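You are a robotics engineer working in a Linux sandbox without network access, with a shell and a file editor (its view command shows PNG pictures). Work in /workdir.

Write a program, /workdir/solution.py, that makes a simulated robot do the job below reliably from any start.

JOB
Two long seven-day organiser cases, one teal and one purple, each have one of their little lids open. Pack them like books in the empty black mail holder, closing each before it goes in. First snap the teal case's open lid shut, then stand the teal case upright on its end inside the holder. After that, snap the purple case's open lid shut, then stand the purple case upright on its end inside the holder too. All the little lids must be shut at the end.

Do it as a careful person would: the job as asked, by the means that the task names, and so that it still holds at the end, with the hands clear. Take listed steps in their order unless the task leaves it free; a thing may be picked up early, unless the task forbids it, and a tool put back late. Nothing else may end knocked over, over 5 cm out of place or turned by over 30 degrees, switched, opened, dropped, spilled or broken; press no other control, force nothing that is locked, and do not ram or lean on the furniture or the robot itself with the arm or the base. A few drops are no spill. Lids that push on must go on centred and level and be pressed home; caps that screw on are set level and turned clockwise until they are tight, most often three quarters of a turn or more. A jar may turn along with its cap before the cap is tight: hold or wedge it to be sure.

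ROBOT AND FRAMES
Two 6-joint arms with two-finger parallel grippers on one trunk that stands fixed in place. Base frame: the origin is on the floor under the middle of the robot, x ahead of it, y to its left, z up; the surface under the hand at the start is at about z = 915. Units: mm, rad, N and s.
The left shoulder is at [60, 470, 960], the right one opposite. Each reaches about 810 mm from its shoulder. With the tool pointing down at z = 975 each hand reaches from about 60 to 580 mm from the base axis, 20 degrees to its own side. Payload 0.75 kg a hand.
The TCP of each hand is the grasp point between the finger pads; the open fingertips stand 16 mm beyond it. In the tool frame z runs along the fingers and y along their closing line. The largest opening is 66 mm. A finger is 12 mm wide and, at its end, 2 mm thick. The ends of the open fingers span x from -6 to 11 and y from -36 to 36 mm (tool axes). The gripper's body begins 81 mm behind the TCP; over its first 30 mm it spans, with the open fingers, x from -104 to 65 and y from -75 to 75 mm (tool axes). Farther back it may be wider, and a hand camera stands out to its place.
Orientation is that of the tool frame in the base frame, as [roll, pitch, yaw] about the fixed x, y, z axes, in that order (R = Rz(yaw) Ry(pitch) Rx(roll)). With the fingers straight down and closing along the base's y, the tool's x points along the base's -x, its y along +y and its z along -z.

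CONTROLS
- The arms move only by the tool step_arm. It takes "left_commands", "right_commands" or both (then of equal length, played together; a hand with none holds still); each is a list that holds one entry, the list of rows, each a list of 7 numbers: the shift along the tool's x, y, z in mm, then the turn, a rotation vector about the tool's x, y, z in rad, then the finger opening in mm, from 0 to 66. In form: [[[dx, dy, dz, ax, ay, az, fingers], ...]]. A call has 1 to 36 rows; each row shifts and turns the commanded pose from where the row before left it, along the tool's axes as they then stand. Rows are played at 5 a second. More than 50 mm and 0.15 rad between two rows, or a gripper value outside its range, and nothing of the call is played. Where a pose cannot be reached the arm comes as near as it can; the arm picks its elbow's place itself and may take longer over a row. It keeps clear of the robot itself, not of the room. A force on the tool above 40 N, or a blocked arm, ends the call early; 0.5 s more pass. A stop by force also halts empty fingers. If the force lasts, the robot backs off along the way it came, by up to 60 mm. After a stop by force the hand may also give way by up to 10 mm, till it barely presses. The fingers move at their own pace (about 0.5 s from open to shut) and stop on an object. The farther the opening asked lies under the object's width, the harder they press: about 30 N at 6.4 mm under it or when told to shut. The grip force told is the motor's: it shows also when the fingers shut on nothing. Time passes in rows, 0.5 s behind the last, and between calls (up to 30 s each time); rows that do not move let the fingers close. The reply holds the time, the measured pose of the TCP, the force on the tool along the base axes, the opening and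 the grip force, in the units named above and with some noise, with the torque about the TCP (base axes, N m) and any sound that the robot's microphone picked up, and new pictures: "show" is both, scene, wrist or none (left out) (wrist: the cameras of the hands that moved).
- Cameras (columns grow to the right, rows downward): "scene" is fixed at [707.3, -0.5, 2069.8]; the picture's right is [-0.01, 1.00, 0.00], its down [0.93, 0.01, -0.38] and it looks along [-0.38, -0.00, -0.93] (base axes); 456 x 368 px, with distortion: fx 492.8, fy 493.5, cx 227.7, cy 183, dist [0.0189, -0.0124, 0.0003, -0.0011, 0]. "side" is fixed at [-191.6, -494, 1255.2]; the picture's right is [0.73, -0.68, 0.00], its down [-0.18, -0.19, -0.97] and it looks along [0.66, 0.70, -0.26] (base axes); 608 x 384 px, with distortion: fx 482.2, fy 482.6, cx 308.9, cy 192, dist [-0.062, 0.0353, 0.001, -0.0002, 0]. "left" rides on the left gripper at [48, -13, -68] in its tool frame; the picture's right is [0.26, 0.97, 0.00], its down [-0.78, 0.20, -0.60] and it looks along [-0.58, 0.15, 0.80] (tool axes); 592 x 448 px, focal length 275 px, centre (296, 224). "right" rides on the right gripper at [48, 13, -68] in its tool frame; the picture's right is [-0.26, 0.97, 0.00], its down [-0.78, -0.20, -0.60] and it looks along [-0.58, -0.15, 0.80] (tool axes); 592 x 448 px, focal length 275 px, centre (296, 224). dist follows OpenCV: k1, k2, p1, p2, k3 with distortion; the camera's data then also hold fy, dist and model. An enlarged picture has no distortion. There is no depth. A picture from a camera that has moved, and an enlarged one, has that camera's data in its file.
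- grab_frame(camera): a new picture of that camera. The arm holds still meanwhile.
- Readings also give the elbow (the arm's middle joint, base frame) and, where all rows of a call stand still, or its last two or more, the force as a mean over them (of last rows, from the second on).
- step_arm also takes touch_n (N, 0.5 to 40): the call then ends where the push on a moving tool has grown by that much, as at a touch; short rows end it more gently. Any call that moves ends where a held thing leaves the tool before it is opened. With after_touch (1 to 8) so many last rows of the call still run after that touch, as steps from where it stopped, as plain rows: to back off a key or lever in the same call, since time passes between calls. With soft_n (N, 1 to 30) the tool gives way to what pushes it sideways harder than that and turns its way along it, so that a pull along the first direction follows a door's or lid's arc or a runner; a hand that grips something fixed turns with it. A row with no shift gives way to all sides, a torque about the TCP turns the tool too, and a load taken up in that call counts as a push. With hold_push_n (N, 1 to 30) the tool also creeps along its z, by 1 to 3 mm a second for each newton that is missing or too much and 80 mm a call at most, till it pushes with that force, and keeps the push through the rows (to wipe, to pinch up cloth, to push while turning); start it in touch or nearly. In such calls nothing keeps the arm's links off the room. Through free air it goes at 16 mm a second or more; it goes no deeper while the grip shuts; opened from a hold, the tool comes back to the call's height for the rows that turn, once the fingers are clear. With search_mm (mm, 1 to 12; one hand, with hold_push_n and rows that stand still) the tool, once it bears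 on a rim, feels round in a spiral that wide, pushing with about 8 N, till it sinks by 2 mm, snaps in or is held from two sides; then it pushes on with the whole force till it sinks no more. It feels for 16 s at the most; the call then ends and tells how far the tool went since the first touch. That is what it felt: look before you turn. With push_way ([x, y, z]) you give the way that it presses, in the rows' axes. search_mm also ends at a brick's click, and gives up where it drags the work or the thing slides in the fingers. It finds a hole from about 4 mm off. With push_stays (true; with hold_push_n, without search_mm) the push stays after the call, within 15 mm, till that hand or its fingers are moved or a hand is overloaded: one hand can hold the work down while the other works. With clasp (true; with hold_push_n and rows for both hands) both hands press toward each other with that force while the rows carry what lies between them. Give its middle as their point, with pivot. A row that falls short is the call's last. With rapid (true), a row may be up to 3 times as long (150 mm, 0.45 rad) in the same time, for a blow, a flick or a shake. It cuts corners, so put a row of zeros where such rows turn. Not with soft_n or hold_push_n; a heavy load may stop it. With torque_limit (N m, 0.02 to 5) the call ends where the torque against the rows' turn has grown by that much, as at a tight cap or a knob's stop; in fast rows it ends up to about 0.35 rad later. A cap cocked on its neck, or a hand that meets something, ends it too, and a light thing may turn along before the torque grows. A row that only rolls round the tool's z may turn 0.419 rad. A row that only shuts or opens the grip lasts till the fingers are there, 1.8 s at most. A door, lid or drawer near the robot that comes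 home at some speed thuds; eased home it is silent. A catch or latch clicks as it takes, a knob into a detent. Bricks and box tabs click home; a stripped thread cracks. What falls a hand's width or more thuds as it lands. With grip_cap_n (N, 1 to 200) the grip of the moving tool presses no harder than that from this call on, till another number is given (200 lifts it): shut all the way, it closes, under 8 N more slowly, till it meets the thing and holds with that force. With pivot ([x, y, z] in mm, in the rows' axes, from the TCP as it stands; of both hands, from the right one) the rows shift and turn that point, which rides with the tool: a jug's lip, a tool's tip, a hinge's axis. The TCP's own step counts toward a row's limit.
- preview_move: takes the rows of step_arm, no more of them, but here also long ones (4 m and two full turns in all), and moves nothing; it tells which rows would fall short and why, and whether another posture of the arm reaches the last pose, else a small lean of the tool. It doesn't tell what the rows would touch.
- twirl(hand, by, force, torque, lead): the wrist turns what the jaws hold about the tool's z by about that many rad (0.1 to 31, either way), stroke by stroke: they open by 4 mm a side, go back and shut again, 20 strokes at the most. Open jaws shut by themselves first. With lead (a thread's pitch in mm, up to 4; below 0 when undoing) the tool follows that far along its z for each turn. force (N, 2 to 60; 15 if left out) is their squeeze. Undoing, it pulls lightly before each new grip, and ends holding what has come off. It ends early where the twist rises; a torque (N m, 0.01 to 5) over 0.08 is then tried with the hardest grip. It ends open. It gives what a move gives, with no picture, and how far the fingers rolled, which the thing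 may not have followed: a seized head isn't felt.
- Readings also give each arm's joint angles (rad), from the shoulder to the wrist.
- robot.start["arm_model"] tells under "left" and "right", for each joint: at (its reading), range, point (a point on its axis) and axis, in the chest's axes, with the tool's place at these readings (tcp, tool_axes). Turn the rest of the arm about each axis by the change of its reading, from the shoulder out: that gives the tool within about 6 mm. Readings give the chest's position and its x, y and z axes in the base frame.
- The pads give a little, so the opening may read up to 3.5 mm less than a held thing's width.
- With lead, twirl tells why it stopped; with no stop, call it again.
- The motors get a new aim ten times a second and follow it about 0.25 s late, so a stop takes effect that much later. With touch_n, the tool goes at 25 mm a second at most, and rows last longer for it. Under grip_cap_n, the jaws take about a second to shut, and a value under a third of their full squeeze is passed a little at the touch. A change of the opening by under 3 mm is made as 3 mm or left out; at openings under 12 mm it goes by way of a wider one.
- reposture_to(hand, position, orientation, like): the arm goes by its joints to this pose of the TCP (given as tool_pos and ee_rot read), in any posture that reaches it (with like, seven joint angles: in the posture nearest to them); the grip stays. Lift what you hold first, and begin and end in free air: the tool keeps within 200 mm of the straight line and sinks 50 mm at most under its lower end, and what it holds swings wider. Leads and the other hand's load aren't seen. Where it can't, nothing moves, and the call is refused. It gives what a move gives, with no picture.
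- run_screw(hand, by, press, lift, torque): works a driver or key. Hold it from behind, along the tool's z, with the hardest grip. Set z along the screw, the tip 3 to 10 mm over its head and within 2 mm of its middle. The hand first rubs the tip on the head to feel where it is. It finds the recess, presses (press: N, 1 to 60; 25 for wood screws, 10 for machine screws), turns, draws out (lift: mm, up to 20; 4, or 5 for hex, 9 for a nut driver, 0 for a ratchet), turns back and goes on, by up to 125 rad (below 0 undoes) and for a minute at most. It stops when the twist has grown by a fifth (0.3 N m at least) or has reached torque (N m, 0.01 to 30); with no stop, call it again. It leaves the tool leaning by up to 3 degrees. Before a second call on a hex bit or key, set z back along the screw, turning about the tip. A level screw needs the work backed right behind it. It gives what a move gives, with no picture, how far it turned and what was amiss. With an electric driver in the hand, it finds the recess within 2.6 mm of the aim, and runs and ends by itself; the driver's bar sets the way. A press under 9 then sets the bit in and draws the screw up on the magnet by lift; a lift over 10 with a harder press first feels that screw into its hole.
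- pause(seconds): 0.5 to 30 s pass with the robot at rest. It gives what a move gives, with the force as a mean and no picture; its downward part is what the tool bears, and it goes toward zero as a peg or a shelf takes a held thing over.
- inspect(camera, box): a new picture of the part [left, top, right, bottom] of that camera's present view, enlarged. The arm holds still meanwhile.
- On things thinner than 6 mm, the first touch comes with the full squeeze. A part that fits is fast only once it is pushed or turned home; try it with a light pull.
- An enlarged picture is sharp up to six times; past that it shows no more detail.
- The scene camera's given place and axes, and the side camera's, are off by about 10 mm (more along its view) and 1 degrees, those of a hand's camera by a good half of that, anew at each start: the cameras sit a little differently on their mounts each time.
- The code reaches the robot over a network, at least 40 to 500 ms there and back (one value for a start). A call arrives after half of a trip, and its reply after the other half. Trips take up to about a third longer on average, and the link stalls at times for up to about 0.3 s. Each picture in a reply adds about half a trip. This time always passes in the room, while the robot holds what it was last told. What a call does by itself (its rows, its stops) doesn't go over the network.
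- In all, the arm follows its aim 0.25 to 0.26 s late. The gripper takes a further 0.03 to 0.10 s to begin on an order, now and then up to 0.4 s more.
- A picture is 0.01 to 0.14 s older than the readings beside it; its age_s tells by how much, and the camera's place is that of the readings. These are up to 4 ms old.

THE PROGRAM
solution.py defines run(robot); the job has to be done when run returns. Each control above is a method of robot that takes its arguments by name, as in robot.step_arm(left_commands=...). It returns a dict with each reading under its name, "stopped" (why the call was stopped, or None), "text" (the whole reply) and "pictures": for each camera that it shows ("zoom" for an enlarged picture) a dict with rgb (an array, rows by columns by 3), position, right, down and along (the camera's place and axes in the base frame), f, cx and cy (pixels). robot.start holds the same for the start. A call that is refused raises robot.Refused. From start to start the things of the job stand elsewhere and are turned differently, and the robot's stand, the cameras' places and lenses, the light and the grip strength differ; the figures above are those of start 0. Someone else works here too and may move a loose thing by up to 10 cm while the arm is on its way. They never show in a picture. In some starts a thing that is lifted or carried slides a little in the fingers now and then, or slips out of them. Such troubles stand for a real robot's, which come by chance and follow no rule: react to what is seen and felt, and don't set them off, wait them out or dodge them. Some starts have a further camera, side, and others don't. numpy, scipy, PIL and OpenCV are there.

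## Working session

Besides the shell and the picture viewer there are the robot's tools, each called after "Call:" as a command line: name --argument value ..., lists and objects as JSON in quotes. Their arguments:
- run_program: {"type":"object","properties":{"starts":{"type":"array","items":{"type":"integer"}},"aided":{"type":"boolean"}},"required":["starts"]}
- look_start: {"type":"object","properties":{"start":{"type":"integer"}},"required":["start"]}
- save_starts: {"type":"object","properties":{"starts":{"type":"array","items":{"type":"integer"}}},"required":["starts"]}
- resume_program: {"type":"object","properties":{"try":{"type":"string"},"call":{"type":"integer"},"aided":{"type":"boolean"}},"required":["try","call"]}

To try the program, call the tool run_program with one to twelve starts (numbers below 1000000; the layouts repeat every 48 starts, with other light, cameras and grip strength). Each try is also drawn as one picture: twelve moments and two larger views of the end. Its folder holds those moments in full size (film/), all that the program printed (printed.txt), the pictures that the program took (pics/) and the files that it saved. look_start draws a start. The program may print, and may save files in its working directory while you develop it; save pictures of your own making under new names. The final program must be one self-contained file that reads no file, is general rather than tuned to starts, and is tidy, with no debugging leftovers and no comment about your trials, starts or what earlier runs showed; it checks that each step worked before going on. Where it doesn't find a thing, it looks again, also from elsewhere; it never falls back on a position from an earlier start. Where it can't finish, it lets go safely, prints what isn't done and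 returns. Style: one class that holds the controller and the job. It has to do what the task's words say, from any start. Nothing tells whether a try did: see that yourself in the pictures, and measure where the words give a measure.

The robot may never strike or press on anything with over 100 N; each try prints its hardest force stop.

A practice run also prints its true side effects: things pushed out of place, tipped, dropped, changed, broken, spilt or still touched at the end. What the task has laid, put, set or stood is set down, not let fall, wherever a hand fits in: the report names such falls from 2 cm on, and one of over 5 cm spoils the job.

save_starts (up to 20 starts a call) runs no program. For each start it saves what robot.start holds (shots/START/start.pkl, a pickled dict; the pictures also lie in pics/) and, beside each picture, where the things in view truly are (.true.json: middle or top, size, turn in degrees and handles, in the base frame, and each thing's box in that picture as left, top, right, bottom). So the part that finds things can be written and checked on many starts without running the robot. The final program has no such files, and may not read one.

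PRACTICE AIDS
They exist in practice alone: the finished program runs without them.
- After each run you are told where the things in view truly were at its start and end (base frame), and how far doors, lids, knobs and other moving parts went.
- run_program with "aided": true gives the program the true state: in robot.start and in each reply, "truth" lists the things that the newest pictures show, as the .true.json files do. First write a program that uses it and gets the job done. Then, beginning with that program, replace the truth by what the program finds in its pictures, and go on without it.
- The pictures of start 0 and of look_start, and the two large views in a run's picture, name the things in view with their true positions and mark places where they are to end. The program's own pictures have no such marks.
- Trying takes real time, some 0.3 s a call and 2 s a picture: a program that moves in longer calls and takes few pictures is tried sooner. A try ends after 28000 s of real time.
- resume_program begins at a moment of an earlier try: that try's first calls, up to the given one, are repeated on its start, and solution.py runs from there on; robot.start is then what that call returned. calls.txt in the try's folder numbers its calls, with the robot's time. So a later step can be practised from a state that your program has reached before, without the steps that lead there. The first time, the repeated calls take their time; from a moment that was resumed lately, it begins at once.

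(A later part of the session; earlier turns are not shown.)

```bash
cd /workdir; cat src/planning.py
```

```text
# ---------------------------------------------------------------- planning
# A plan's risk adds up how near it comes to obstacles and to the ends of the joints' ranges.

def risk_of(clearance):
    return np.exp(np.minimum((10 - clearance) / 5, 20))


def joints_for(arm, T):
    """Joint angles that bring the real hand to poses T; arm.skew leads from the read pose to the real one."""
    return inverse(arm.side, T @ inv(arm.skew))


def path_risk(arm, T, opening, world):
    """Risk of short tool paths T (paths, poses, 4, 4)."""
    q = joints_for(arm, T)
    room = leeway(q).min(1)
    room[~(np.abs(np.diff(q, axis=1)).max((1, 2), initial=0) < 1.2)] = -1
    ok = np.flatnonzero(room > 0.03)
    risk = np.full(len(T), np.inf)
    fingers, palm = finger_balls(opening), palm_balls(arm.side)
    tips = np.interp(fingers[:, 2], (-10, 16), (2, 12))      # the tips are meant to come near the counter
    for part in np.array_split(ok, len(ok) // 300 + 1):
        corners = forward(arm.side, q[part])[1]
        links, radii = link_balls(corners)
        F, P = apply(T[part], fingers[:, :3]), apply(T[part], palm[:, :3])
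        solid = world.fixed + world.holder + arm.avoid
        clear = [gaps(F, fingers[:, 3], solid + world.standing), gaps(F, fingers[:, 3] - tips, [world.counter]),
                 gaps(P, palm[:, 3], solid + world.standing + [world.counter]) - 3,
                 gaps(links, radii, solid + world.standing + [world.counter]) - 5,
                 gaps_to_own_arm(P[..., :-3, :], palm[:-3, 3], corners) + 8]
        if world.lying:
            clear += [gaps(F, fingers[:, 3], world.lying) + 8, gaps(P, palm[:, 3], world.lying)]
        risk[part] = sum(risk_of(c.min(1)) for c in clear) + np.exp((0.05 - room[part]) / 0.08)
    return risk


def grasp_pose(end, roll, lean, along, cant):
    """The tool in a case's frame, gripping across its width, 'along' from its middle towards its top 'end'
    (+-1). The hand leans towards that end by 'lean' and sideways by 'cant'; roll (+-1) tells which side of
    the hand faces that end."""
    R = turn(0, cant) @ turn(1, end * lean) @ turn(2, (end * roll < 0) * np.pi) @ np.diag([1.0, -1, -1])
    height = 24 + 2 * np.sin(lean) ** 2 + 18 * np.abs(cant)
    return pose(R, np.stack([end * along, np.full(end.shape, -4), height], -1)) @ shift(-3)


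def grasp_choices(side, leans, alongs, cants=(0,)):
    """Grasps whose palm clears the case, their top ends, and what each adds to the risk."""
    end, roll, lean, along, cant = grid((1, -1), (1, -1), np.array(leans) * DEG, alongs, np.array(cants) * DEG)
    G, palm = grasp_pose(end, roll, lean, along, cant), palm_balls(side)
    risk = risk_of(gaps(apply(G, palm[:, :3]), palm[:, 3], case_solid(np.eye(4))))
    ok = (risk < 1) & ((along > 0) | (end > 0))
    return G[ok], end[ok], (risk + 0.1 * (along / 100) ** 2 + 0.1 * np.sin(lean) ** 2 + 4 * np.abs(cant))[ok]


def pick_path(T):
    """Poses of an approach and a lift for grasps T."""
    return np.stack([T @ shift(z=-55), T, shift(z=50) @ T], -3)


def standing_pose(end, facing, x, y):
    """A case on its end on the holder's floor, its underside facing the given way, centred on (x, y)."""
    end, facing, x, y = np.broadcast_arrays(end, facing, x, y)
    R = turn(2, facing) @ turn(0, (end < 0) * np.pi) @ turn(1, -np.pi / 2)
    section = CASE_SECTION @ R[..., :2, 1:].swapaxes(-1, -2)
    middle = (section.max(-2) + section.min(-2)) / 2
    return pose(R, np.stack([x - middle[..., 0], y - middle[..., 1], np.full(x.shape, FLOOR + CASE_END)], -1))


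def entry_path(K, tilt):
    """A case's poses, in the holder's frame, from above the rim down to the standing poses K. It starts
    tilted along the holder by 'tilt', with its foot kept off the end wall, and straightens as it sinks."""
    rim = RIM - FLOOR
    lift = np.array([rim + 22, rim - 5, rim - 35, rim - 65, 15, 0])
    angle = np.asarray(tilt)[..., None] * np.array([1, 0.85, 0.6, 0.3, 0, 0])
    way = np.sign(tilt)[..., None]
    section = apply(K, CASE_POINTS[:6])[..., 0]
    middle, half = (section.max(-1) + section.min(-1))[..., None] / 2, np.ptp(section, axis=-1)[..., None] / 2
    lift = lift + half * np.abs(np.sin(angle))
    reach = way * middle + np.maximum(rim - lift, 0) * np.abs(np.tan(angle)) + half / np.cos(angle)
    back = np.maximum(reach - np.maximum(HOLDER_END - WALL - 14, way * middle + half), 0)
    back[..., 0] = back[..., 1]
    return (shift(middle - way * back, 0, FLOOR + lift) @ pose(turn(1, angle))
            @ shift(-middle, 0, -FLOOR) @ K[..., None, :, :])


def place_risk(arm, G, path, world):
    """Risk of taking a case, held at G, along paths (paths, poses, 4, 4) into the holder and backing off."""
    T = path @ G[..., None, :, :]
    risk = path_risk(arm, np.concatenate([T, T[:, -1:] @ shift(z=-45)], 1), WIDE_OPEN - 2, world)
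    ok = np.isfinite(risk)
    walls = holder_walls(world.H, 15) + world.standing
    risk[ok] += risk_of(gaps(apply(path[ok], CASE_POINTS), 0, walls).min(1) + 2)
    return risk


def placings(arm, G, end, slots, world):
    """For each grasp, the least risky way to stand the case at one of the slots: risks and the case's paths."""
    g, facing, slot, y = grid(np.arange(len(G)), np.arange(-180, 180, 10) * DEG, np.arange(len(slots)), (0, -7))
    K = standing_pose(end[g], facing, np.array(list(slots))[slot], y)
    bias = 0.3 * np.cos(facing) ** 2 + np.array(list(slots.values()))[slot]
    ok = leeway(joints_for(arm, world.H @ K @ G[g])) > 0.03
    g, K, bias = g[ok], K[ok], bias[ok]
    first = path_risk(arm, (world.H @ K @ G[g])[:, None], WIDE_OPEN - 2, world) + bias
    first += risk_of(gaps(apply(world.H @ K, CASE_POINTS), 0, holder_walls(world.H, 15) + world.standing) + 2)
    keep = [i for k in range(len(G)) for i in sorted(np.flatnonzero((g == k) & (first < 12)), key=first.__getitem__)[:10]]
    i, tilt = grid(np.array(keep, int), np.array([0, -15, 15, -30, 30, -45, 45]) * DEG)
    paths = world.H @ entry_path(K[i], tilt)
    risks = place_risk(arm, G[g[i]], paths, world) + bias[i] + 0.8 * np.abs(tilt)
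    risk, path = np.full(len(G), np.inf), np.zeros((len(G),) + paths.shape[1:])
    for j in np.argsort(-risks):
        risk[g[i[j]]], path[g[i[j]]] = risks[j], paths[j]
    return risk, path


LEANS, ALONGS = (-30, -15, 0, 15, 30, 45, 60, 75, 90, 97, 105), (34, 68, 102)
SLOTS = (-62, -35, -5, 25, 58)
DETOUR, TOO_RISKY = 1.0, 60.0


def slot_costs(arms, world):
    """For each slot, the risk that a case standing there leaves for the next one."""
    costs = []
    for x in SLOTS:
        then = Record(**{**vars(world), "lying": [], "standing": [box((x - 29, -26, 0), (x + 29, 26, 242), world.H)]})
        free = [other for other in SLOTS if abs(other - x) > 55]
        best = 10.0
        for arm in arms:
            G, end, risk = grasp_choices(arm.side, (-15, 0, 15, 105), ALONGS)
            best = min(best, (placings(arm, G, end, dict.fromkeys(free, 0), then)[0] + risk).min())
        costs.append(best)
    return dict(zip(SLOTS, np.subtract(costs, min(costs))))


def lying_places(world):
    """Poses in which a case can lie on the counter, clear of everything, at most a little over an edge."""
    x, y, yaw = grid(np.arange(-40, 300, 20), np.arange(-290, -30, 15), np.arange(-180, 180, 15) * DEG)
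    K = pose(turn(2, yaw), np.stack([x, y, 0 * x], -1))
    P = apply(K, CASE_POINTS)[..., :2]
    over = np.maximum(np.subtract(COUNTER_FROM, P), P - COUNTER_TO).max((1, 2))
    K = world.room @ K[over < 50]
    return K[gaps(apply(K, CASE_POINTS), 0, world.fixed + world.holder + world.lying) > 25]


def pick_table(arm, places, G, world):
    """The risk of each grasp G (columns) on a case at each of the places (rows)."""
    T = (places[:, None] @ G).reshape(-1, 4, 4)
    return path_risk(arm, pick_path(T), WIDE_OPEN, world).reshape(len(places), len(G))


def plan_relocation(arms, starts, goals, goal_risk, world):
    """For a case at each of the starts, the best way to lay it down at one of the goals."""
    plans = [Record(risk=np.inf) for _ in starts]
    for arm in arms:
        G, _, risk = grasp_choices(arm.side, (-30, -15, 0, 15, 30, 45), (0, 34, 68, 102), (0, -15, 15))
        take = risk + pick_table(arm, starts, G, world)
        useful = np.argsort(take.min(0))[:40]
        G, take = G[useful], take[:, useful]
        leave = goal_risk[:, None] + pick_table(arm, goals, G, world) + DETOUR
        q = joints_for(arm, goals[:, None] @ G)
        for i, K in enumerate(starts):
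            total = take[i] + leave + 0.08 * np.nan_to_num(np.abs(q - joints_for(arm, K @ G)).sum(-1))
            goal, g = np.unravel_index(total.argmin(), total.shape)
            if total[goal, g] < plans[i].risk:
                plans[i] = Record(risk=total[goal, g], arm=arm, grasp=G[g], goal=goals[goal], path=None)
    return plans


def plan_standing(arms, K, slots, world):
    """The next step for the case lying at K: either a grasp and a path into the holder, or, where that is
    less risky, a grasp and a goal on the counter from which it can be taken better."""
    best, options = Record(risk=np.inf), []
    for arm in arms:
        G, end, risk = grasp_choices(arm.side, LEANS, ALONGS)
        placing, paths = placings(arm, G, end, slots, world)
        risk = risk + placing
        total = risk + pick_table(arm, K[None], G, world)[0]
        options += [(risk[j], arm, G[j]) for j in np.argsort(risk)[:8] if risk[j] < 20]
        j = total.argmin()
        if total[j] < best.risk:
            best = Record(risk=total[j], arm=arm, grasp=G[j], goal=None, path=paths[j])
    floor = min([r for r, _, _ in options], default=np.inf) + 0.5
    if best.risk <= floor + DETOUR:
        return best
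    places = lying_places(world)
    risk = np.min([r + pick_table(arm, places, G[None], world)[:, 0] for r, arm, G in options], 0)
    top = np.argsort(risk)[:200]
    best = min(best, plan_relocation(arms, K[None], places[top], risk[top], world)[0], key=lambda plan: plan.risk)
    if best.risk <= floor + 5 * DETOUR:
        return best
    stops = places[np.linspace(0, len(places) - 1, 90).astype(int)]
    onward = np.array([plan.risk for plan in plan_relocation(arms, stops, places[top], risk[top], world)])
    return min(best, plan_relocation(arms, K[None], stops, onward, world)[0], key=lambda plan: plan.risk)


def lid_path(i, angle, behind):
    """The fingertip's way, in the case's frame, from behind open lid i round its hinge onto its front."""
    sweep = np.array([(behind, 62), (15, 60), (0, 56), (-8, 48), (-12, 40), (-13, 33)], float)
    if angle < 45 * DEG:
        sweep[:3] = (-13, 75), (-13, 66), (-13, 57)
        sweep[3:, 0] = -13
    return np.c_[np.full(7, LID_PITCH * (i - 3)), np.vstack([sweep[0] + (0, 50), sweep])]


def plan_closing(arms, K, lids, world):
    """The least risky way to shut the first of the open lids: an arm and its poses in the case's frame."""
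    i = min(lids)
    back, along, yaw, behind = grid(np.array([-30, -15, 0, 15, 30, 45]) * DEG, np.arange(-45, 46, 15) * DEG,
                                    np.arange(0, 360, 30) * DEG, (42, 30))
    R = turn(0, -back) @ turn(1, along) @ turn(2, yaw) @ np.diag([1.0, -1, -1])
    tips = np.array([lid_path(i, lids[i], b) for b in behind])
    tips[:, :2, 1] += 25 * np.maximum(np.tan(-back), 0)[:, None]
    G = pose(R[:, None], tips) @ inv(FINGERTIP)
    fingers = finger_balls(0)
    cost = (2 * (1 - np.cos(back) * np.cos(along)) + 4 * np.maximum(-back, 0) + 0.2 * np.sin(yaw) ** 2
            + 0.3 * (behind < 40) + 0.1 * R[:, 0, 0] * np.sign(i - 3)
            + 0.5 * risk_of(gaps(apply(G[:, :2], fingers[:, :3]), fingers[:, 3], case_solid(np.eye(4), lids)).min(1) + 8))
    plans = []
    for arm in arms:
        risk = cost + path_risk(arm, K @ G, 0, world) + path_risk(arm, K @ G[:, :1], WIDE_OPEN, world)
        plans.append(Record(risk=risk.min(), arm=arm, path=G[risk.argmin()]))
    return min(plans, key=lambda plan: plan.risk)


def clearances(arm, q, load, world):
    """How far postures q keep the arm, and a case held at 'load' in the tool frame, from everything."""
    solid = world.fixed + world.holder + world.standing + world.lying + [world.counter] + arm.avoid
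    T, corners = forward(arm.side, q)
    palm = palm_balls(arm.side)[:-3]
    least = np.minimum(gaps(*arm_balls(arm.side, q, arm.opening, arm.skew), solid),
                       gaps_to_own_arm(apply(T, palm[:, :3]), palm[:, 3], corners) + 18)
    if load is not None:
        P = apply(T @ arm.skew @ load, CASE_POINTS)
        least = np.minimum(least, np.minimum(gaps(P, 0, solid), gaps_to_own_arm(P, 0, corners)))
    return least


JOINT_REACH = np.array([500, 450, 400, 220, 280, 150])     # about how far a joint's turn moves things, per rad


def joint_line(a, b, step):
    n = int(np.linalg.norm((b - a) * JOINT_REACH) / step) + 1
    return a + np.linspace(0, 1, n + 1)[1:, None] * (b - a)


def travel_toll(arm, q, load, world):
    """What it costs to pass through postures q, and their clearances."""
    clear = clearances(arm, q, load, world)
    toll = 1 + np.exp(np.minimum((22 - clear) / 5, 12))
    toll += np.clip(-gaps(*arm_balls(arm.side, q, 0, arm.skew), UNSEEN) / 10, 0, 10)
    if load is not None:      # should the case slip, the counter is to be close under it
        middle = (inv(world.room) @ forward(arm.side, q)[0] @ load)[:, :3, 3]
        inside = np.minimum(middle[:, :2] - COUNTER_FROM, COUNTER_TO - middle[:, :2]).min(1)
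        toll += np.clip((50 - inside) / 25, 0, 6) + middle[:, 2] / 200
    return toll, clear


def stopovers(arm, start, goal, count, rng):
    """Postures that a way from start to goal may lead through: near its ends and between them."""
    ends = forward(arm.side, np.array([start, goal]))[0]
    near = [[shift(z=d) @ T, T @ shift(z=-d)] for T in ends for d in (25, 60, 110)]
    near += [nudge(T, rng.normal((0, 0, 45, 0, 0, 0), (50, 50, 40, 0.2, 0.2, 0.2), (count, 6))) for T in ends]
    scatter = rng.normal(0, (0.5, 0.5, 0.5, 0.8, 0.6, 0.8), (3 * count, 6)) * rng.random((3 * count, 1))
    q = np.vstack([inverse(arm.side, np.vstack(near)), start + rng.random((3 * count, 1)) * (goal - start) + scatter])
    return q[leeway(q) > min(0.05, leeway(start))]


def plan_travel(arm, start, goal, load, world):
    """Postures from start to goal on a short way that keeps clear of everything; None if there is none."""
    rng = np.random.default_rng(0)
    allowed = min(clearances(arm, np.array([start, goal]), load, world).min() - 3, 6)
    for count in (60, 90, 120, 120):
        q = stopovers(arm, start, goal, count, rng)
        q = np.vstack([start, goal, q[clearances(arm, q, load, world) > 8]])
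        length = np.linalg.norm((q[:, None] - q) * JOINT_REACH, axis=-1)
        tolls = np.minimum(travel_toll(arm, q, load, world)[0], 3)
        cost, tried = 30 + length * (tolls[:, None] + tolls) / 2, np.eye(len(q), dtype=bool)
        for step in range(301):      # legs are tried only as they come to lie on the cheapest way
            known = cost if step < 300 else np.where(tried, cost, np.inf)
            total, before = dijkstra(known, indices=1, return_predecessors=True)
            way = [0]
            while np.isfinite(total[0]) and way[-1] != 1:
                way.append(before[way[-1]])
            legs = [(a, b) for a, b in zip(way, way[1:]) if not tried[a, b]]
            if not legs:
                break
            for a, b in legs:
                tolls, clear = travel_toll(arm, joint_line(q[a], q[b], 12), load, world)
                cost[a, b] = cost[b, a] = 30 + length[a, b] * tolls.mean() if clear.min() > allowed else np.inf
                tried[a, b] = tried[b, a] = True
        if len(way) > 1:
            return q[way]
    return None


def resting_posture(arm, now, eyes, world):
    """A posture over the robot's own table that is out of the way of the work and of the cameras' view of it."""
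    x, y, z, pitch = grid(np.arange(-40, 200, 40), np.arange(130, 340, 40), (1000, 1060, 1120), np.array([0, 30, 60]) * DEG)
    spots = np.c_[x, y * np.sign(SHOULDER[arm.side][1]), z]
    way = spots - SHOULDER[arm.side]
    q = inverse(arm.side, pose(turn(2, np.arctan2(way[:, 1], way[:, 0])) @ turn(1, np.pi - pitch), spots))
    q = q[leeway(q) > 0.15]
    centres, radii = arm_balls(arm.side, q, WIDE_OPEN, arm.skew)
    work = apply(world.room, np.array([(0, 0, 200), (-80, -40, 100), (0, -230, 0), (200, -100, 0), (0, -150, 200)]))
    cost = travel_toll(arm, q, None, world)[0] + 0.1 * np.abs(q - now).sum(1)
    cost += 5 * np.exp(-gaps(centres, radii, [box((-200, -330, 0), (300, 40, 400), world.room)]) / 60)
    for eye, spot in product(eyes, work):
        line = (spot - eye) / np.linalg.norm(spot - eye)
        cost += 0.5 * np.exp(-np.maximum((np.linalg.norm(np.cross(centres - eye, line), axis=-1) - radii).min(1), 0) / 30)
    return q[cost.argmin()]
```

```bash
cd /workdir; cat src/job.py; cat dev/trace.py
```

```text
# ---------------------------------------------------------------- the job

class Packer:
    """Drives the robot through the job. A step that doesn't go as planned raises RuntimeError."""

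    def __init__(self, robot):
        self.robot, self.now = robot, robot.start
        views = {name: make_view(picture) for name, picture in robot.start["pictures"].items()}
        self.cameras = {name: views[name] for name in ("scene", "side") if name in views}
        self.belief = Record(pose=dict.fromkeys(FRAMES, np.eye(4)), cov=np.eye(6 * len(FRAMES)))
        for name, view in self.cameras.items():
            assume(self.belief, name, view.T, (8, 8, 8, 0.7, 0.7, 0.7))
        self.arms = [Record(side=side, skew=np.eye(4), opening=WIDE_OPEN, avoid=[], home=None, seen_at=None,
                            trail=[]) for side in SHOULDER]
        for arm in self.arms:
            arm.lens = inv(self.reading(arm)) @ views[arm.side].T
            assume(self.belief, arm.side, np.eye(4), (5, 5, 5, 3, 3, 3))
            assume(self.belief, arm.side + " lens", arm.lens, (4, 4, 5, 0.4, 0.4, 0.4))
        self.lids = {}         # the things found so far, each with its open lids
        self.packed = []       # the cases that stand in the holder
        self.held = None       # the case in the fingers: its colour, the arm, the grasp and the plan
        self.corner = None     # where the holder first stood, once it has been moved
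        self.slots = None      # the places along the holder for the first case, with their costs

    # ------------------------------------------------------------ where things are

    def reading(self, arm):
        R = Rotation.from_euler("xyz", self.now[arm.side + "_ee_rot"]).as_matrix()
        return pose(R, self.now[arm.side + "_tool_pos"])

    def joints(self, arm):
        return np.delete(self.now[arm.side + "_joint angles"], 2)

    def width(self, arm):
        return self.now[arm.side + "_width"]

    def hand(self, arm):
        return self.reading(arm) @ arm.skew

    def other(self, arm):
        return self.arms[arm is self.arms[0]]

    def chain(self, name):
        if self.held and name == self.held.colour:
            return [self.reading(self.held.arm), self.held.arm.side, name, inv(self.held.grasp)]
        return ["holder", name] if name in self.packed else [name]

    def where(self, name):
        return chained(self.belief, self.chain(name))

    def grasp(self):
        """The hand in the held case's frame."""
        return inv(self.where(self.held.colour)) @ self.hand(self.held.arm)

    def shape(self, name):
        T = self.where(name)
        return holder_walls(T) if name == "holder" else case_solid(T, self.lids[name])

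    def world(self, without=None):
        """The obstacles, as planning needs them."""
        H = self.where("holder")
        room = H if self.corner is None else self.corner
        cases = [colour for colour in COLOURS if colour != without and colour in self.lids]
        return Record(H=H, room=room, holder=holder_solid(H), fixed=moved(room, KEEP_OUT) + ROBOT_STAND,
                      counter=box((*COUNTER_FROM, -400), (*COUNTER_TO, 0), room),
                      standing=[b for colour in cases if colour in self.packed for b in self.shape(colour)],
                      lying=[b for colour in cases if colour not in self.packed for b in self.shape(colour)])

    # ------------------------------------------------------------ looking

    def believe(self, belief):
        self.belief = belief
        for arm in self.arms:
            arm.skew = belief.pose[arm.side]

    def wide_shots(self, margin=70):
        """Pictures of the fixed cameras, enlarged round the things found, each with the chain to its camera."""
        corners = np.array(list(product((-1, 1), repeat=3)))
        points = [apply(T, corners * half) for name in self.lids for T, half in self.shape(name)]
        shots = []
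        for camera, whole in self.cameras.items():
            X = apply(inv(self.belief.pose[camera]), np.vstack(points))
            u, rim = project(whole, X), margin * whole.K[0, 0] / X[:, 2].mean()
            half = min(((np.ptp(u, axis=0) + 2 * rim) / whole.size).max(), 1) * whole.size / 2
            middle = np.clip((u.min(0) + u.max(0)) / 2, half, whole.size - half)
            part = np.r_[middle - half, middle + half].round().astype(int).tolist()
            view = make_view(self.robot.inspect(camera=camera, box=part)["pictures"]["zoom"])
            shots.append((view, [camera, inv(whole.T) @ view.T]))
        return shots

    def whole_shots(self):
        return [(make_view(self.robot.grab_frame(camera=camera)["pictures"][camera]), [camera])
                for camera in self.cameras]

    def hand_shot(self, arm):
        view = make_view(self.robot.grab_frame(camera=arm.side)["pictures"][arm.side])
        return view, [view.T @ inv(arm.lens), arm.side, arm.side + " lens"]

    def sights(self, shots, names):
        balls = [arm_balls(arm.side, self.joints(arm), self.width(arm), arm.skew) for arm in self.arms]
        centres, radii = map(np.concatenate, zip(*balls))
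        sights = []
        for (view, eye), name in product(shots, names):
            others = [b for other in self.lids if other != name for b in self.shape(other)]
            sights.append(Record(name=name, lids=self.lids.get(name, {}), view=view, eye=eye, thing=self.chain(name),
                                 depth=depth_map(view, chained(self.belief, eye), centres, radii, others)))
        return sights

    def finger_sight(self, arm, shot):
        view, eye = shot
        return Record(name="fingers", opening=self.width(arm), view=view, eye=eye, thing=eye[:2],
                      depth=np.full(view.im.shape[:2], 1e4, np.float32))

    def calibrate(self, arm):
        """Find out how the hand's camera sits on its mount, from its view of the fingers."""
        sights = []
        for opening in (35, WIDE_OPEN):
            self.grip(arm, opening)
            sights.append(self.finger_sight(arm, self.hand_shot(arm)))
        self.believe(adjusted(self.belief, sights, (8, 5, 3)))

    def find(self, name, shots):
        """Search the whole counter for a thing."""
        def beside_cases(H):
            return np.all([on_counter((inv(H) @ self.where(colour))[:, :2, 3], (0, 0, 0, 70)) for colour in COLOURS], 0)

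        sights = self.sights(shots, [name])
        if name == "holder":
            possible = beside_cases if self.corner is None else None
            places = likely_places(self.belief, sights, [np.eye(4)], self.where(COLOURS[1])[:2, 3], 450, 5, possible)
        else:
            places = likely_places(self.belief, sights, [np.eye(4)], (350, 0), 500, 3)
        score, belief, lids = identify(self.belief, sights, places, 30 * ON_COUNTER)
        if score < 15:
            raise RuntimeError(f"{title(name)} is not to be seen")
        self.believe(belief)
        self.lids[name] = {**dict.fromkeys(self.lids.get(name, ()), AJAR), **lids}

    def has_moved(self, name, shots):
        """Whether a thing on the counter is now better seen somewhere else; if so, it is believed to be there."""
        sights, here = self.sights(shots, [name]), self.where(name)
        places = likely_places(self.belief, sights, [rest_of(here)], here[:2, 3], 140, 2)
        fits = sum(rough_fit(sight, inv(chained(self.belief, sight.eye)) @ np.array([here] + places)) for sight in sights)
        best = twist(here, places[0])
        if fits[1] < fits[0] + 0.05 or np.linalg.norm(best[:2]) < 9 and abs(np.sin(best[5])) < 0.07:
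            return False
        score, belief, lids = identify(self.belief, sights, places, 10 * ON_COUNTER)
        if score < max(identify(self.belief, sights, [here], 2 * ON_COUNTER)[0], 0) + 40:
            return False
        if name == "holder" and self.corner is None:
            self.corner = here
        self.believe(belief)
        return True

    def look(self, arm=None, wide=True):
        """Bring the belief up to date with the fixed cameras (if wide) and with that of the given arm."""
        if arm and arm.seen_at is None:
            self.calibrate(arm)
        shots = self.wide_shots() if wide else []
        loose = [name for name in self.lids if self.chain(name) == [name]]
        displaced = [name for name in loose if wide and self.has_moved(name, shots)]
        for name in loose:
            loosen(self.belief, name, ON_COUNTER)
        if arm:
            shots.append(self.hand_shot(arm))
            way = 0 if arm.seen_at is None else min(np.linalg.norm(self.joints(arm) - arm.seen_at), 1)
            loosen(self.belief, arm.side, np.repeat([1 + 4 * way, 0.7 + 2 * way], 3))
            arm.seen_at = self.joints(arm)
        if self.held:
            loosen(self.belief, self.held.colour, (3, 0.5, 3, 0.7, 4, 0.7))
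        sights = self.sights(shots, self.lids)
        self.believe(adjusted(self.belief, sights + ([self.finger_sight(arm, shots[-1])] if arm and not self.held else [])))
        if displaced:
            raise RuntimeError(f"{title(displaced[0])} has been moved")
        return {name: [sight for sight in sights if sight.name == name] for name in self.lids}

    def confirm(self, sights):
        """Make sure that a thing was seen where it is believed to be."""
        if max(support(self.belief, [sight]) for sight in sights) < 10:
            raise RuntimeError(f"{title(sights[0].name)} is not seen where it should be")

    def survey(self):
        """Move both arms out of the way and find the things that are not yet packed."""
        if "holder" not in self.lids:
            shots = self.whole_shots()
            for colour in COLOURS:
                self.find(colour, shots)
            self.find("holder", self.wide_shots(300))
        for arm in self.arms:
            self.park(arm)
        for arm in self.arms:
            arm.avoid = arm_solid(self.other(arm).side, self.other(arm).home)
        shots = self.wide_shots(150) if len(self.lids) == 3 else self.whole_shots()
        self.has_moved("holder", shots)
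        for colour in COLOURS:
            if colour not in self.packed:
                self.find(colour, shots)
        if not self.packed and self.corner is None:
            self.find("holder", shots)

    # ------------------------------------------------------------ moving

    def play(self, arm, poses, step=12, **options):
        """Move the hand through the given poses, at most 'step' mm a row; the reply's text."""
        here, rows = self.reading(arm), []
        for goal in poses @ inv(arm.skew):
            d = twist(here, goal)
            count = int(max(np.linalg.norm(d[:3]), 280 * np.linalg.norm(d[3:])) / step) + 1
            for T in nudge(here, d * np.arange(1, count + 1)[:, None] / count):
                rows.append([*twist(np.eye(4), inv(here) @ T).tolist(), float(arm.opening)])
                here = T
        arm.trail.append(self.hand(arm))
        text = ""
        for first in range(0, len(rows), 36):
            self.now = self.robot.step_arm(**{arm.side + "_commands": [rows[first:first + 36]]}, **options)
            text += self.now["text"]
            if self.held and self.width(self.held.arm) < 20:
                colour, self.held = self.held.colour, None
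                del self.lids[colour]
                raise RuntimeError(f"{title(colour)} has slipped out of the fingers")
            if self.now["stopped"] or "out of reach" in text:
                raise RuntimeError(self.now["stopped"] or f"the {arm.side} arm fell short")
        return text

    def move(self, arm, T, within=2.0, step=12):
        """Move the hand straight to T, and make up for what the soft joints fall short."""
        for _ in range(3):
            self.play(arm, T[None], step)
            miss = size_of(twist(self.hand(arm), T))
            if miss < within:
                return
        if miss > within + 7:
            raise RuntimeError(f"the {arm.side} hand is held up")

    def grip(self, arm, opening):
        arm.opening = opening
        self.play(arm, np.array([self.hand(arm)] * 2))

    def press(self, arm, force):
        """Let the hand sink straight down till it presses with that force; the reply's text."""
        down = -self.hand(arm)[2, :3]
        return self.play(arm, np.array([self.hand(arm)] * 8), hold_push_n=force, push_way=down.tolist())

    def travel(self, arm, goal):
        """Take the arm to a posture, round all obstacles."""
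        held = self.held if self.held and self.held.arm is arm else None
        load, world = held and inv(self.grasp()), self.world(held and held.colour)
        mover = Record(**{**vars(arm), "avoid": arm_solid(self.other(arm).side, self.joints(self.other(arm)))})
        way = plan_travel(mover, self.joints(arm), goal, load, world) if leeway(goal) > -0.05 else None
        if way is None:
            raise RuntimeError(f"there is no clear way for the {arm.side} arm")
        for a, b in zip(way, way[1:]):
            q = joint_line(a, b, 25 if held else 32)
            for part in np.array_split(q, len(q) // 12 + 1):
                self.play(arm, forward(arm.side, part)[0] @ arm.skew, 40)
                arm.trail.clear()

    def reach(self, arm, T):
        self.park(self.other(arm))
        self.travel(arm, joints_for(arm, T))
        self.move(arm, T, 4)

    def back_off(self, arm):
        """Take the hand back the way it came since it was last in free air."""
        if not self.held and self.width(arm) > 20:
            self.grip(arm, WIDE_OPEN)
        trail, arm.trail = arm.trail, []
        if trail:
            self.play(arm, np.array(trail[::-1]), 8)
        if not self.held:
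            self.grip(arm, WIDE_OPEN)
        arm.trail.clear()

    def park(self, arm):
        if arm.home is None:
            eyes = [self.belief.pose[camera][:3, 3] for camera in self.cameras]
            arm.home = resting_posture(arm, self.joints(arm), eyes, self.world())
        if np.abs(self.joints(arm) - arm.home).max() > 0.15:
            self.travel(arm, arm.home)

    # ------------------------------------------------------------ the steps

    def shut_lid(self, colour):
        """Sweep an open lid forward with the fingertips and press it till it clicks."""
        plan = plan_closing(self.arms, self.where(colour), self.lids[colour], self.world(colour))
        if plan.risk > TOO_RISKY:
            raise RuntimeError(f"the open lid of {title(colour)} is out of reach")
        arm, lid = plan.arm, min(self.lids[colour])
        self.reach(arm, self.where(colour) @ plan.path[0])
        self.confirm(self.look(arm)[colour])
        self.grip(arm, 0)
        self.move(arm, self.where(colour) @ plan.path[0], 3)
        self.move(arm, self.where(colour) @ plan.path[1])
        self.look(arm, wide=False)
        self.move(arm, self.where(colour) @ plan.path[1])
        heard = self.play(arm, self.where(colour) @ plan.path[2:], 5)
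        for force in (9, 13, 18, 24, 30):
            if "click" not in heard:
                heard += self.press(arm, force)
        self.play(arm, np.array([shift(z=45) @ self.hand(arm), self.where(colour) @ plan.path[0]]))
        self.grip(arm, WIDE_OPEN)
        arm.trail.clear()
        self.lids[colour].pop(lid)
        sights = self.look(arm)[colour]
        self.lids[colour] = read_lids(self.belief, sights, (20, 45, 70))
        if "click" not in heard:
            self.lids[colour].setdefault(lid, AJAR)
        if lid in self.lids[colour]:
            raise RuntimeError(f"the lid of {title(colour)} has not snapped shut")

    def take(self, colour):
        """Pick a case up, in the grasp that suits its way into the holder."""
        world = self.world(colour)
        if not self.packed and self.slots is None:
            self.slots = slot_costs(self.arms, world)
        slots = dict.fromkeys(SLOTS, 0) if self.packed else self.slots
        plan = plan_standing(self.arms, self.where(colour), slots, world)
        if plan.risk > TOO_RISKY:
            raise RuntimeError(f"there is no safe grasp on {title(colour)}")
        arm, plan.slots, plan.start = plan.arm, slots, self.where(colour)
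        self.reach(arm, self.where(colour) @ plan.grasp @ shift(z=-55))
        self.confirm(self.look(arm)[colour])
        self.move(arm, self.where(colour) @ plan.grasp @ shift(z=-36))
        self.confirm(self.look(arm, wide=False)[colour])
        self.move(arm, self.where(colour) @ plan.grasp @ shift(z=-32), 1.5)
        self.move(arm, self.where(colour) @ plan.grasp, step=8)
        self.grip(arm, 0)
        if not 42 < self.width(arm) < 56:
            raise RuntimeError(f"the fingers have missed {title(colour)}")
        grasp = inv(self.where(colour)) @ self.hand(arm)
        grasp[1, 3] = plan.grasp[1, 3]
        self.held = Record(colour=colour, arm=arm, grasp=grasp, plan=plan)
        assume(self.belief, colour, np.eye(4), (2, 1.5, 2, 3, 3, 3))
        arm.trail = [shift(z=50) @ self.hand(arm)]
        self.play(arm, np.array(arm.trail), 8)
        arm.trail.clear()
        self.confirm(self.look(arm)[colour])

    def steer(self, target, within):
        """Bring the held case, by sight, to the pose that target() gives."""
        arm, colour = self.held.arm, self.held.colour
        for _ in range(4):
            self.move(arm, target() @ self.grasp(), 1.5, 8)
            self.confirm(self.look(arm)[colour])
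            miss = size_of(twist(self.where(colour), target()))
            if miss < within:
                return
        if miss > 2.5 * within:
            raise RuntimeError(f"{title(colour)} doesn't follow the hand")

    def let_go(self):
        """Set the held case down on what lies just under it, open the fingers and draw them back."""
        arm, colour = self.held.arm, self.held.colour
        self.press(arm, 2)
        T, self.held = self.where(colour), None
        assume(self.belief, colour, T, (4, 4, 2, 2, 2, 3))
        arm.trail = [self.hand(arm) @ shift(z=-50)]
        self.grip(arm, WIDE_OPEN)
        self.play(arm, arm.trail[0][None], 6)
        arm.trail.clear()

    def lay_down(self, goal):
        """Lay the held case on the counter, at the goal or as near it as its grasp allows."""
        arm, colour, world = self.held.arm, self.held.colour, self.world(self.held.colour)
        places = np.concatenate([[goal], lying_places(world)])
        off = np.abs(places - goal)[:, :3] * (100, 100, 100, 1)
        place = places[(pick_table(arm, places, self.grasp()[None], world)[:, 0] + 0.1 * off.max((1, 2))).argmin()]
        self.reach(arm, shift(z=45) @ place @ self.grasp())
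        self.confirm(self.look(arm)[colour])
        self.steer(lambda: shift(z=14) @ place, 4)
        self.let_go()
        assume(self.belief, colour, place, 6 * ON_COUNTER)
        self.confirm(self.look(arm)[colour])

    def way_in(self):
        """The held case's path into the holder, in the holder's frame; None if its grasp allows no safe one."""
        held, world = self.held, self.world(self.held.colour)
        risk, path = placings(held.arm, self.grasp()[None], np.sign(held.plan.path[-1][2, :1]), held.plan.slots, world)
        return inv(world.H) @ path[0] if risk[0] < held.plan.risk + 8 else None

    def stand(self, path):
        """Lower the held case along its path into the holder and leave it standing there."""
        arm, colour = self.held.arm, self.held.colour
        self.reach(arm, shift(z=15) @ self.where("holder") @ path[0] @ self.grasp())
        seen = self.look(arm)
        self.confirm(seen[colour])
        self.confirm(seen["holder"])
        path = self.way_in()
        if path is None:
            raise RuntimeError(f"{title(colour)} can't go in as it is held")
        for k, within in ((0, 5), (1, None), (2, 5), (3, None), (4, 3)):
            if within:
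                self.steer(lambda: self.where("holder") @ path[k], within)
            else:
                self.move(arm, self.where("holder") @ path[k] @ self.grasp(), 3, 8)
        self.let_go()
        assume(self.belief, colour, inv(self.where("holder")) @ self.where(colour), (4, 4, 2, 3, 3, 3))
        self.packed.append(colour)
        self.confirm(self.look(arm)[colour])

    def advance(self, colour):
        """Take the next step with a case."""
        if self.held:
            plan = self.held.plan
            path = None if plan.path is None else self.way_in()
            if path is not None:
                self.stand(path)
            else:
                self.lay_down(plan.start if plan.goal is None else plan.goal)
        elif self.lids[colour]:
            self.shut_lid(colour)
        else:
            self.take(colour)

    def run(self):
        setbacks, unsure = 0, True
        for _ in range(40):
            try:
                if unsure:
                    for arm in self.arms:
                        if arm.trail:
                            self.back_off(arm)
                    if not self.held:
                        self.survey()
                    unsure = False
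                left = [colour for colour in COLOURS if colour not in self.packed]
                if not left:
                    break
                self.advance(left[0])
            except (RuntimeError, self.robot.Refused) as trouble:
                print("setback:", trouble)
                setbacks, unsure = setbacks + 1, True
                if setbacks > 3:
                    break
        for arm in self.arms:
            self.park(arm)


def run(robot):
    Packer(robot).run()


# ======== dev only: tracing
import pickle,time,functools,traceback,os
np.set_printoptions(suppress=True,linewidth=200,precision=1)
DAYS=['sunday','monday','tuesday','wednesday','thursday','friday','saturday']
def true_case(T,name):
    A,B=[],[]
    for t in T:
        w=t['name'].split()
        if w[-1]=='lid' and w[-2] in DAYS and (w[0]=='spare')==(name=='purple'):
            F=lid_frame(DAYS.index(w[-2]),np.radians(t['now']))
            A+=[F[:3,3],apply(F,(0,-49.3,6.5)),F[:3,3]+(100,0,0)]; p=np.array(t['pivot'])
            B+=[p,t['handles'][0],p-100*np.array(t['axis'])]
    if not A: return None
    A,B=np.array(A),np.array(B,float); R=Rotation.align_vectors(B-B.mean(0),A-A.mean(0))[0].as_matrix()
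    return pose(R,B.mean(0)-R@A.mean(0))
def true_pose(T,name):
    if name!='holder': return true_case(T,name)
    for t in T:
        if t['name']=='mail holder': return pose(turn(2,np.radians(t['yaw'])),(*t.get('centre',t.get('top'))[:2],915))
def f6(d): return '('+' '.join(f'{x:.0f}' for x in d[:3])+'|'+' '.join(f'{x:.1f}' for x in np.degrees(d[3:]))+')'
class Rec:
    def __init__(s,robot): s.r=robot; s.start=robot.start; s.Refused=robot.Refused; s.log=[]; s.truth={}; s.n=0; s.times={}
    def __getattr__(s,name):
        def call(**kw):
            t0=time.time(); r=getattr(s.r,name)(**kw); k=name+':'+kw.get('camera',''); c=s.times.setdefault(k,[0,0]); c[0]+=1; c[1]+=time.time()-t0; s.n+=1; s.log.append((name,kw,r))
            if name=='step_arm': s.truth={}
            for n in('holder',)+COLOURS:
                T=true_pose(r.get('truth') or [],n)
                if T is not None: s.truth[n]=T
            ex=[k for k in r if 'heard' in k or 'reach' in k or 'fell' in k]
            if ex or r.get('stopped'): out('     !',s.n,ex,r.get('stopped'))
            return r
        return call
LINES=[]
def out(*a): LINES.append(' '.join(map(str,a)))
def traced(name,post=None,pre=None):
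    f=getattr(Packer,name)
    def g(self,*a,**k):
        if pre: pre(self,*a,**k)
        r=f(self,*a,**k)
        if post: post(self,r,*a,**k)
        return r
    setattr(Packer,name,g)
def errs(self):
    tr=self.robot.truth; txt=''
    for n in self.lids:
        if n in tr: txt+=f" e{n[0]}{f6(twist(tr[n],self.where(n)))}"
    return txt
def after_look(self,r,arm=None,wide=True):
    txt=f"   look #{self.robot.n} s{self.belief.surprise:.1f}"
    for n,S in r.items(): txt+=f" {n[0]}:"+','.join('%d/%d'%tuple(agreement(s,relation(self.belief,s)[0])) for s in S)
    if arm: txt+=' skew'+f6(twist(np.eye(4),arm.skew))
    if self.held: txt+=' slip'+f6(twist(np.eye(4),self.belief.pose[self.held.colour]))+f' w{self.width(arm or self.held.arm)}'
    out(txt+errs(self))
    if DRAW: DRAW(self,r)
DRAW=None
traced('look',after_look)
traced('find',lambda s,r,n,sh: out(f'  found {n} #{s.robot.n}',f6(twist(np.eye(4),s.where(n))),s.lids[n] and {i:round(a/DEG) for i,a in s.lids[n].items()},errs(s)))
traced('calibrate',lambda s,r,a: out('  lens',a.side,f6(twist(a.lens,s.belief.pose[a.side+' lens']))))
traced('move',lambda s,r,a,T,*x,**k: size_of(twist(s.hand(a),T))>4 and out(f'   move #{s.robot.n} miss',f6(twist(T,s.hand(a)))))
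def _pp(s,a,f): s._z=s.hand(a)
traced('press',lambda s,r,a,f: out(f'   press {f} #{s.robot.n}',f6(twist(s._z,s.hand(a))),s.now[a.side+'_ft_force']),_pp)
for _n in('survey','shut_lid','take','lay_down','stand','let_go','back_off','park'):
    if hasattr(Packer,_n) and _n!='park': traced(_n,pre=lambda s,*a,_n=_n,**k: out(f"{_n} {a[0] if a and isinstance(a[0],str) else ''} #{s.robot.n} t={s.now['clock']:.0f}"))
def traced_plan(name,show):
    f=globals()[name]
    def g(*a,**k):
        t=time.time(); p=f(*a,**k); out(f'  {name} {time.time()-t:.0f}s',show(p,*a)); return p
    globals()[name]=g
def h3(K,H): K=inv(H)@K; return f"({K[0,3]:.0f},{K[1,3]:.0f},{np.degrees(np.arctan2(K[1,0],K[0,0])):.0f})"
def show_standing(p,arms,K,slots,w):
    if not np.isfinite(p.risk): return 'none'
    t=f"{p.arm.side} risk {p.risk:.1f} from {h3(K,w.room)} grasp {p.grasp[:3,3]} z{p.grasp[:3,2]} x{p.grasp[:3,0]}"
    if p.goal is not None: return t+' goal '+h3(p.goal,w.room)
    P=inv(w.H)@p.path; return t+f" slot {P[-1][:2,3]} facing {np.degrees(np.arctan2(-P[-1][1,2],-P[-1][0,2])):.0f} tilt {np.degrees(np.arcsin(P[0][0,0])):.0f}"
traced_plan('plan_standing',show_standing)
traced_plan('plan_closing',lambda p,*a: f"{p.arm.side} risk {p.risk:.1f} z{p.path[0][:3,2]} x{p.path[0][:3,0]}")
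_print=print
def print(*a): out('PRINT',*a); _print(*a)
def run(robot):
    r=Rec(robot); t=time.time(); p=None
    try: p=Packer(r); p.run()
    except Exception: out(traceback.format_exc()[-900:]); _print(LINES[-1])
    finally:
        out(f'end #{r.n} real {time.time()-t:.0f}s',{k:(n,round(x/n,1)) for k,(n,x) in r.times.items()})
        if not os.environ.get('REPLAY'):
            open('trace.txt','w').write('\n'.join(LINES)+'\n'); pickle.dump((robot.start,r.log),open('log.pkl','wb'))
```

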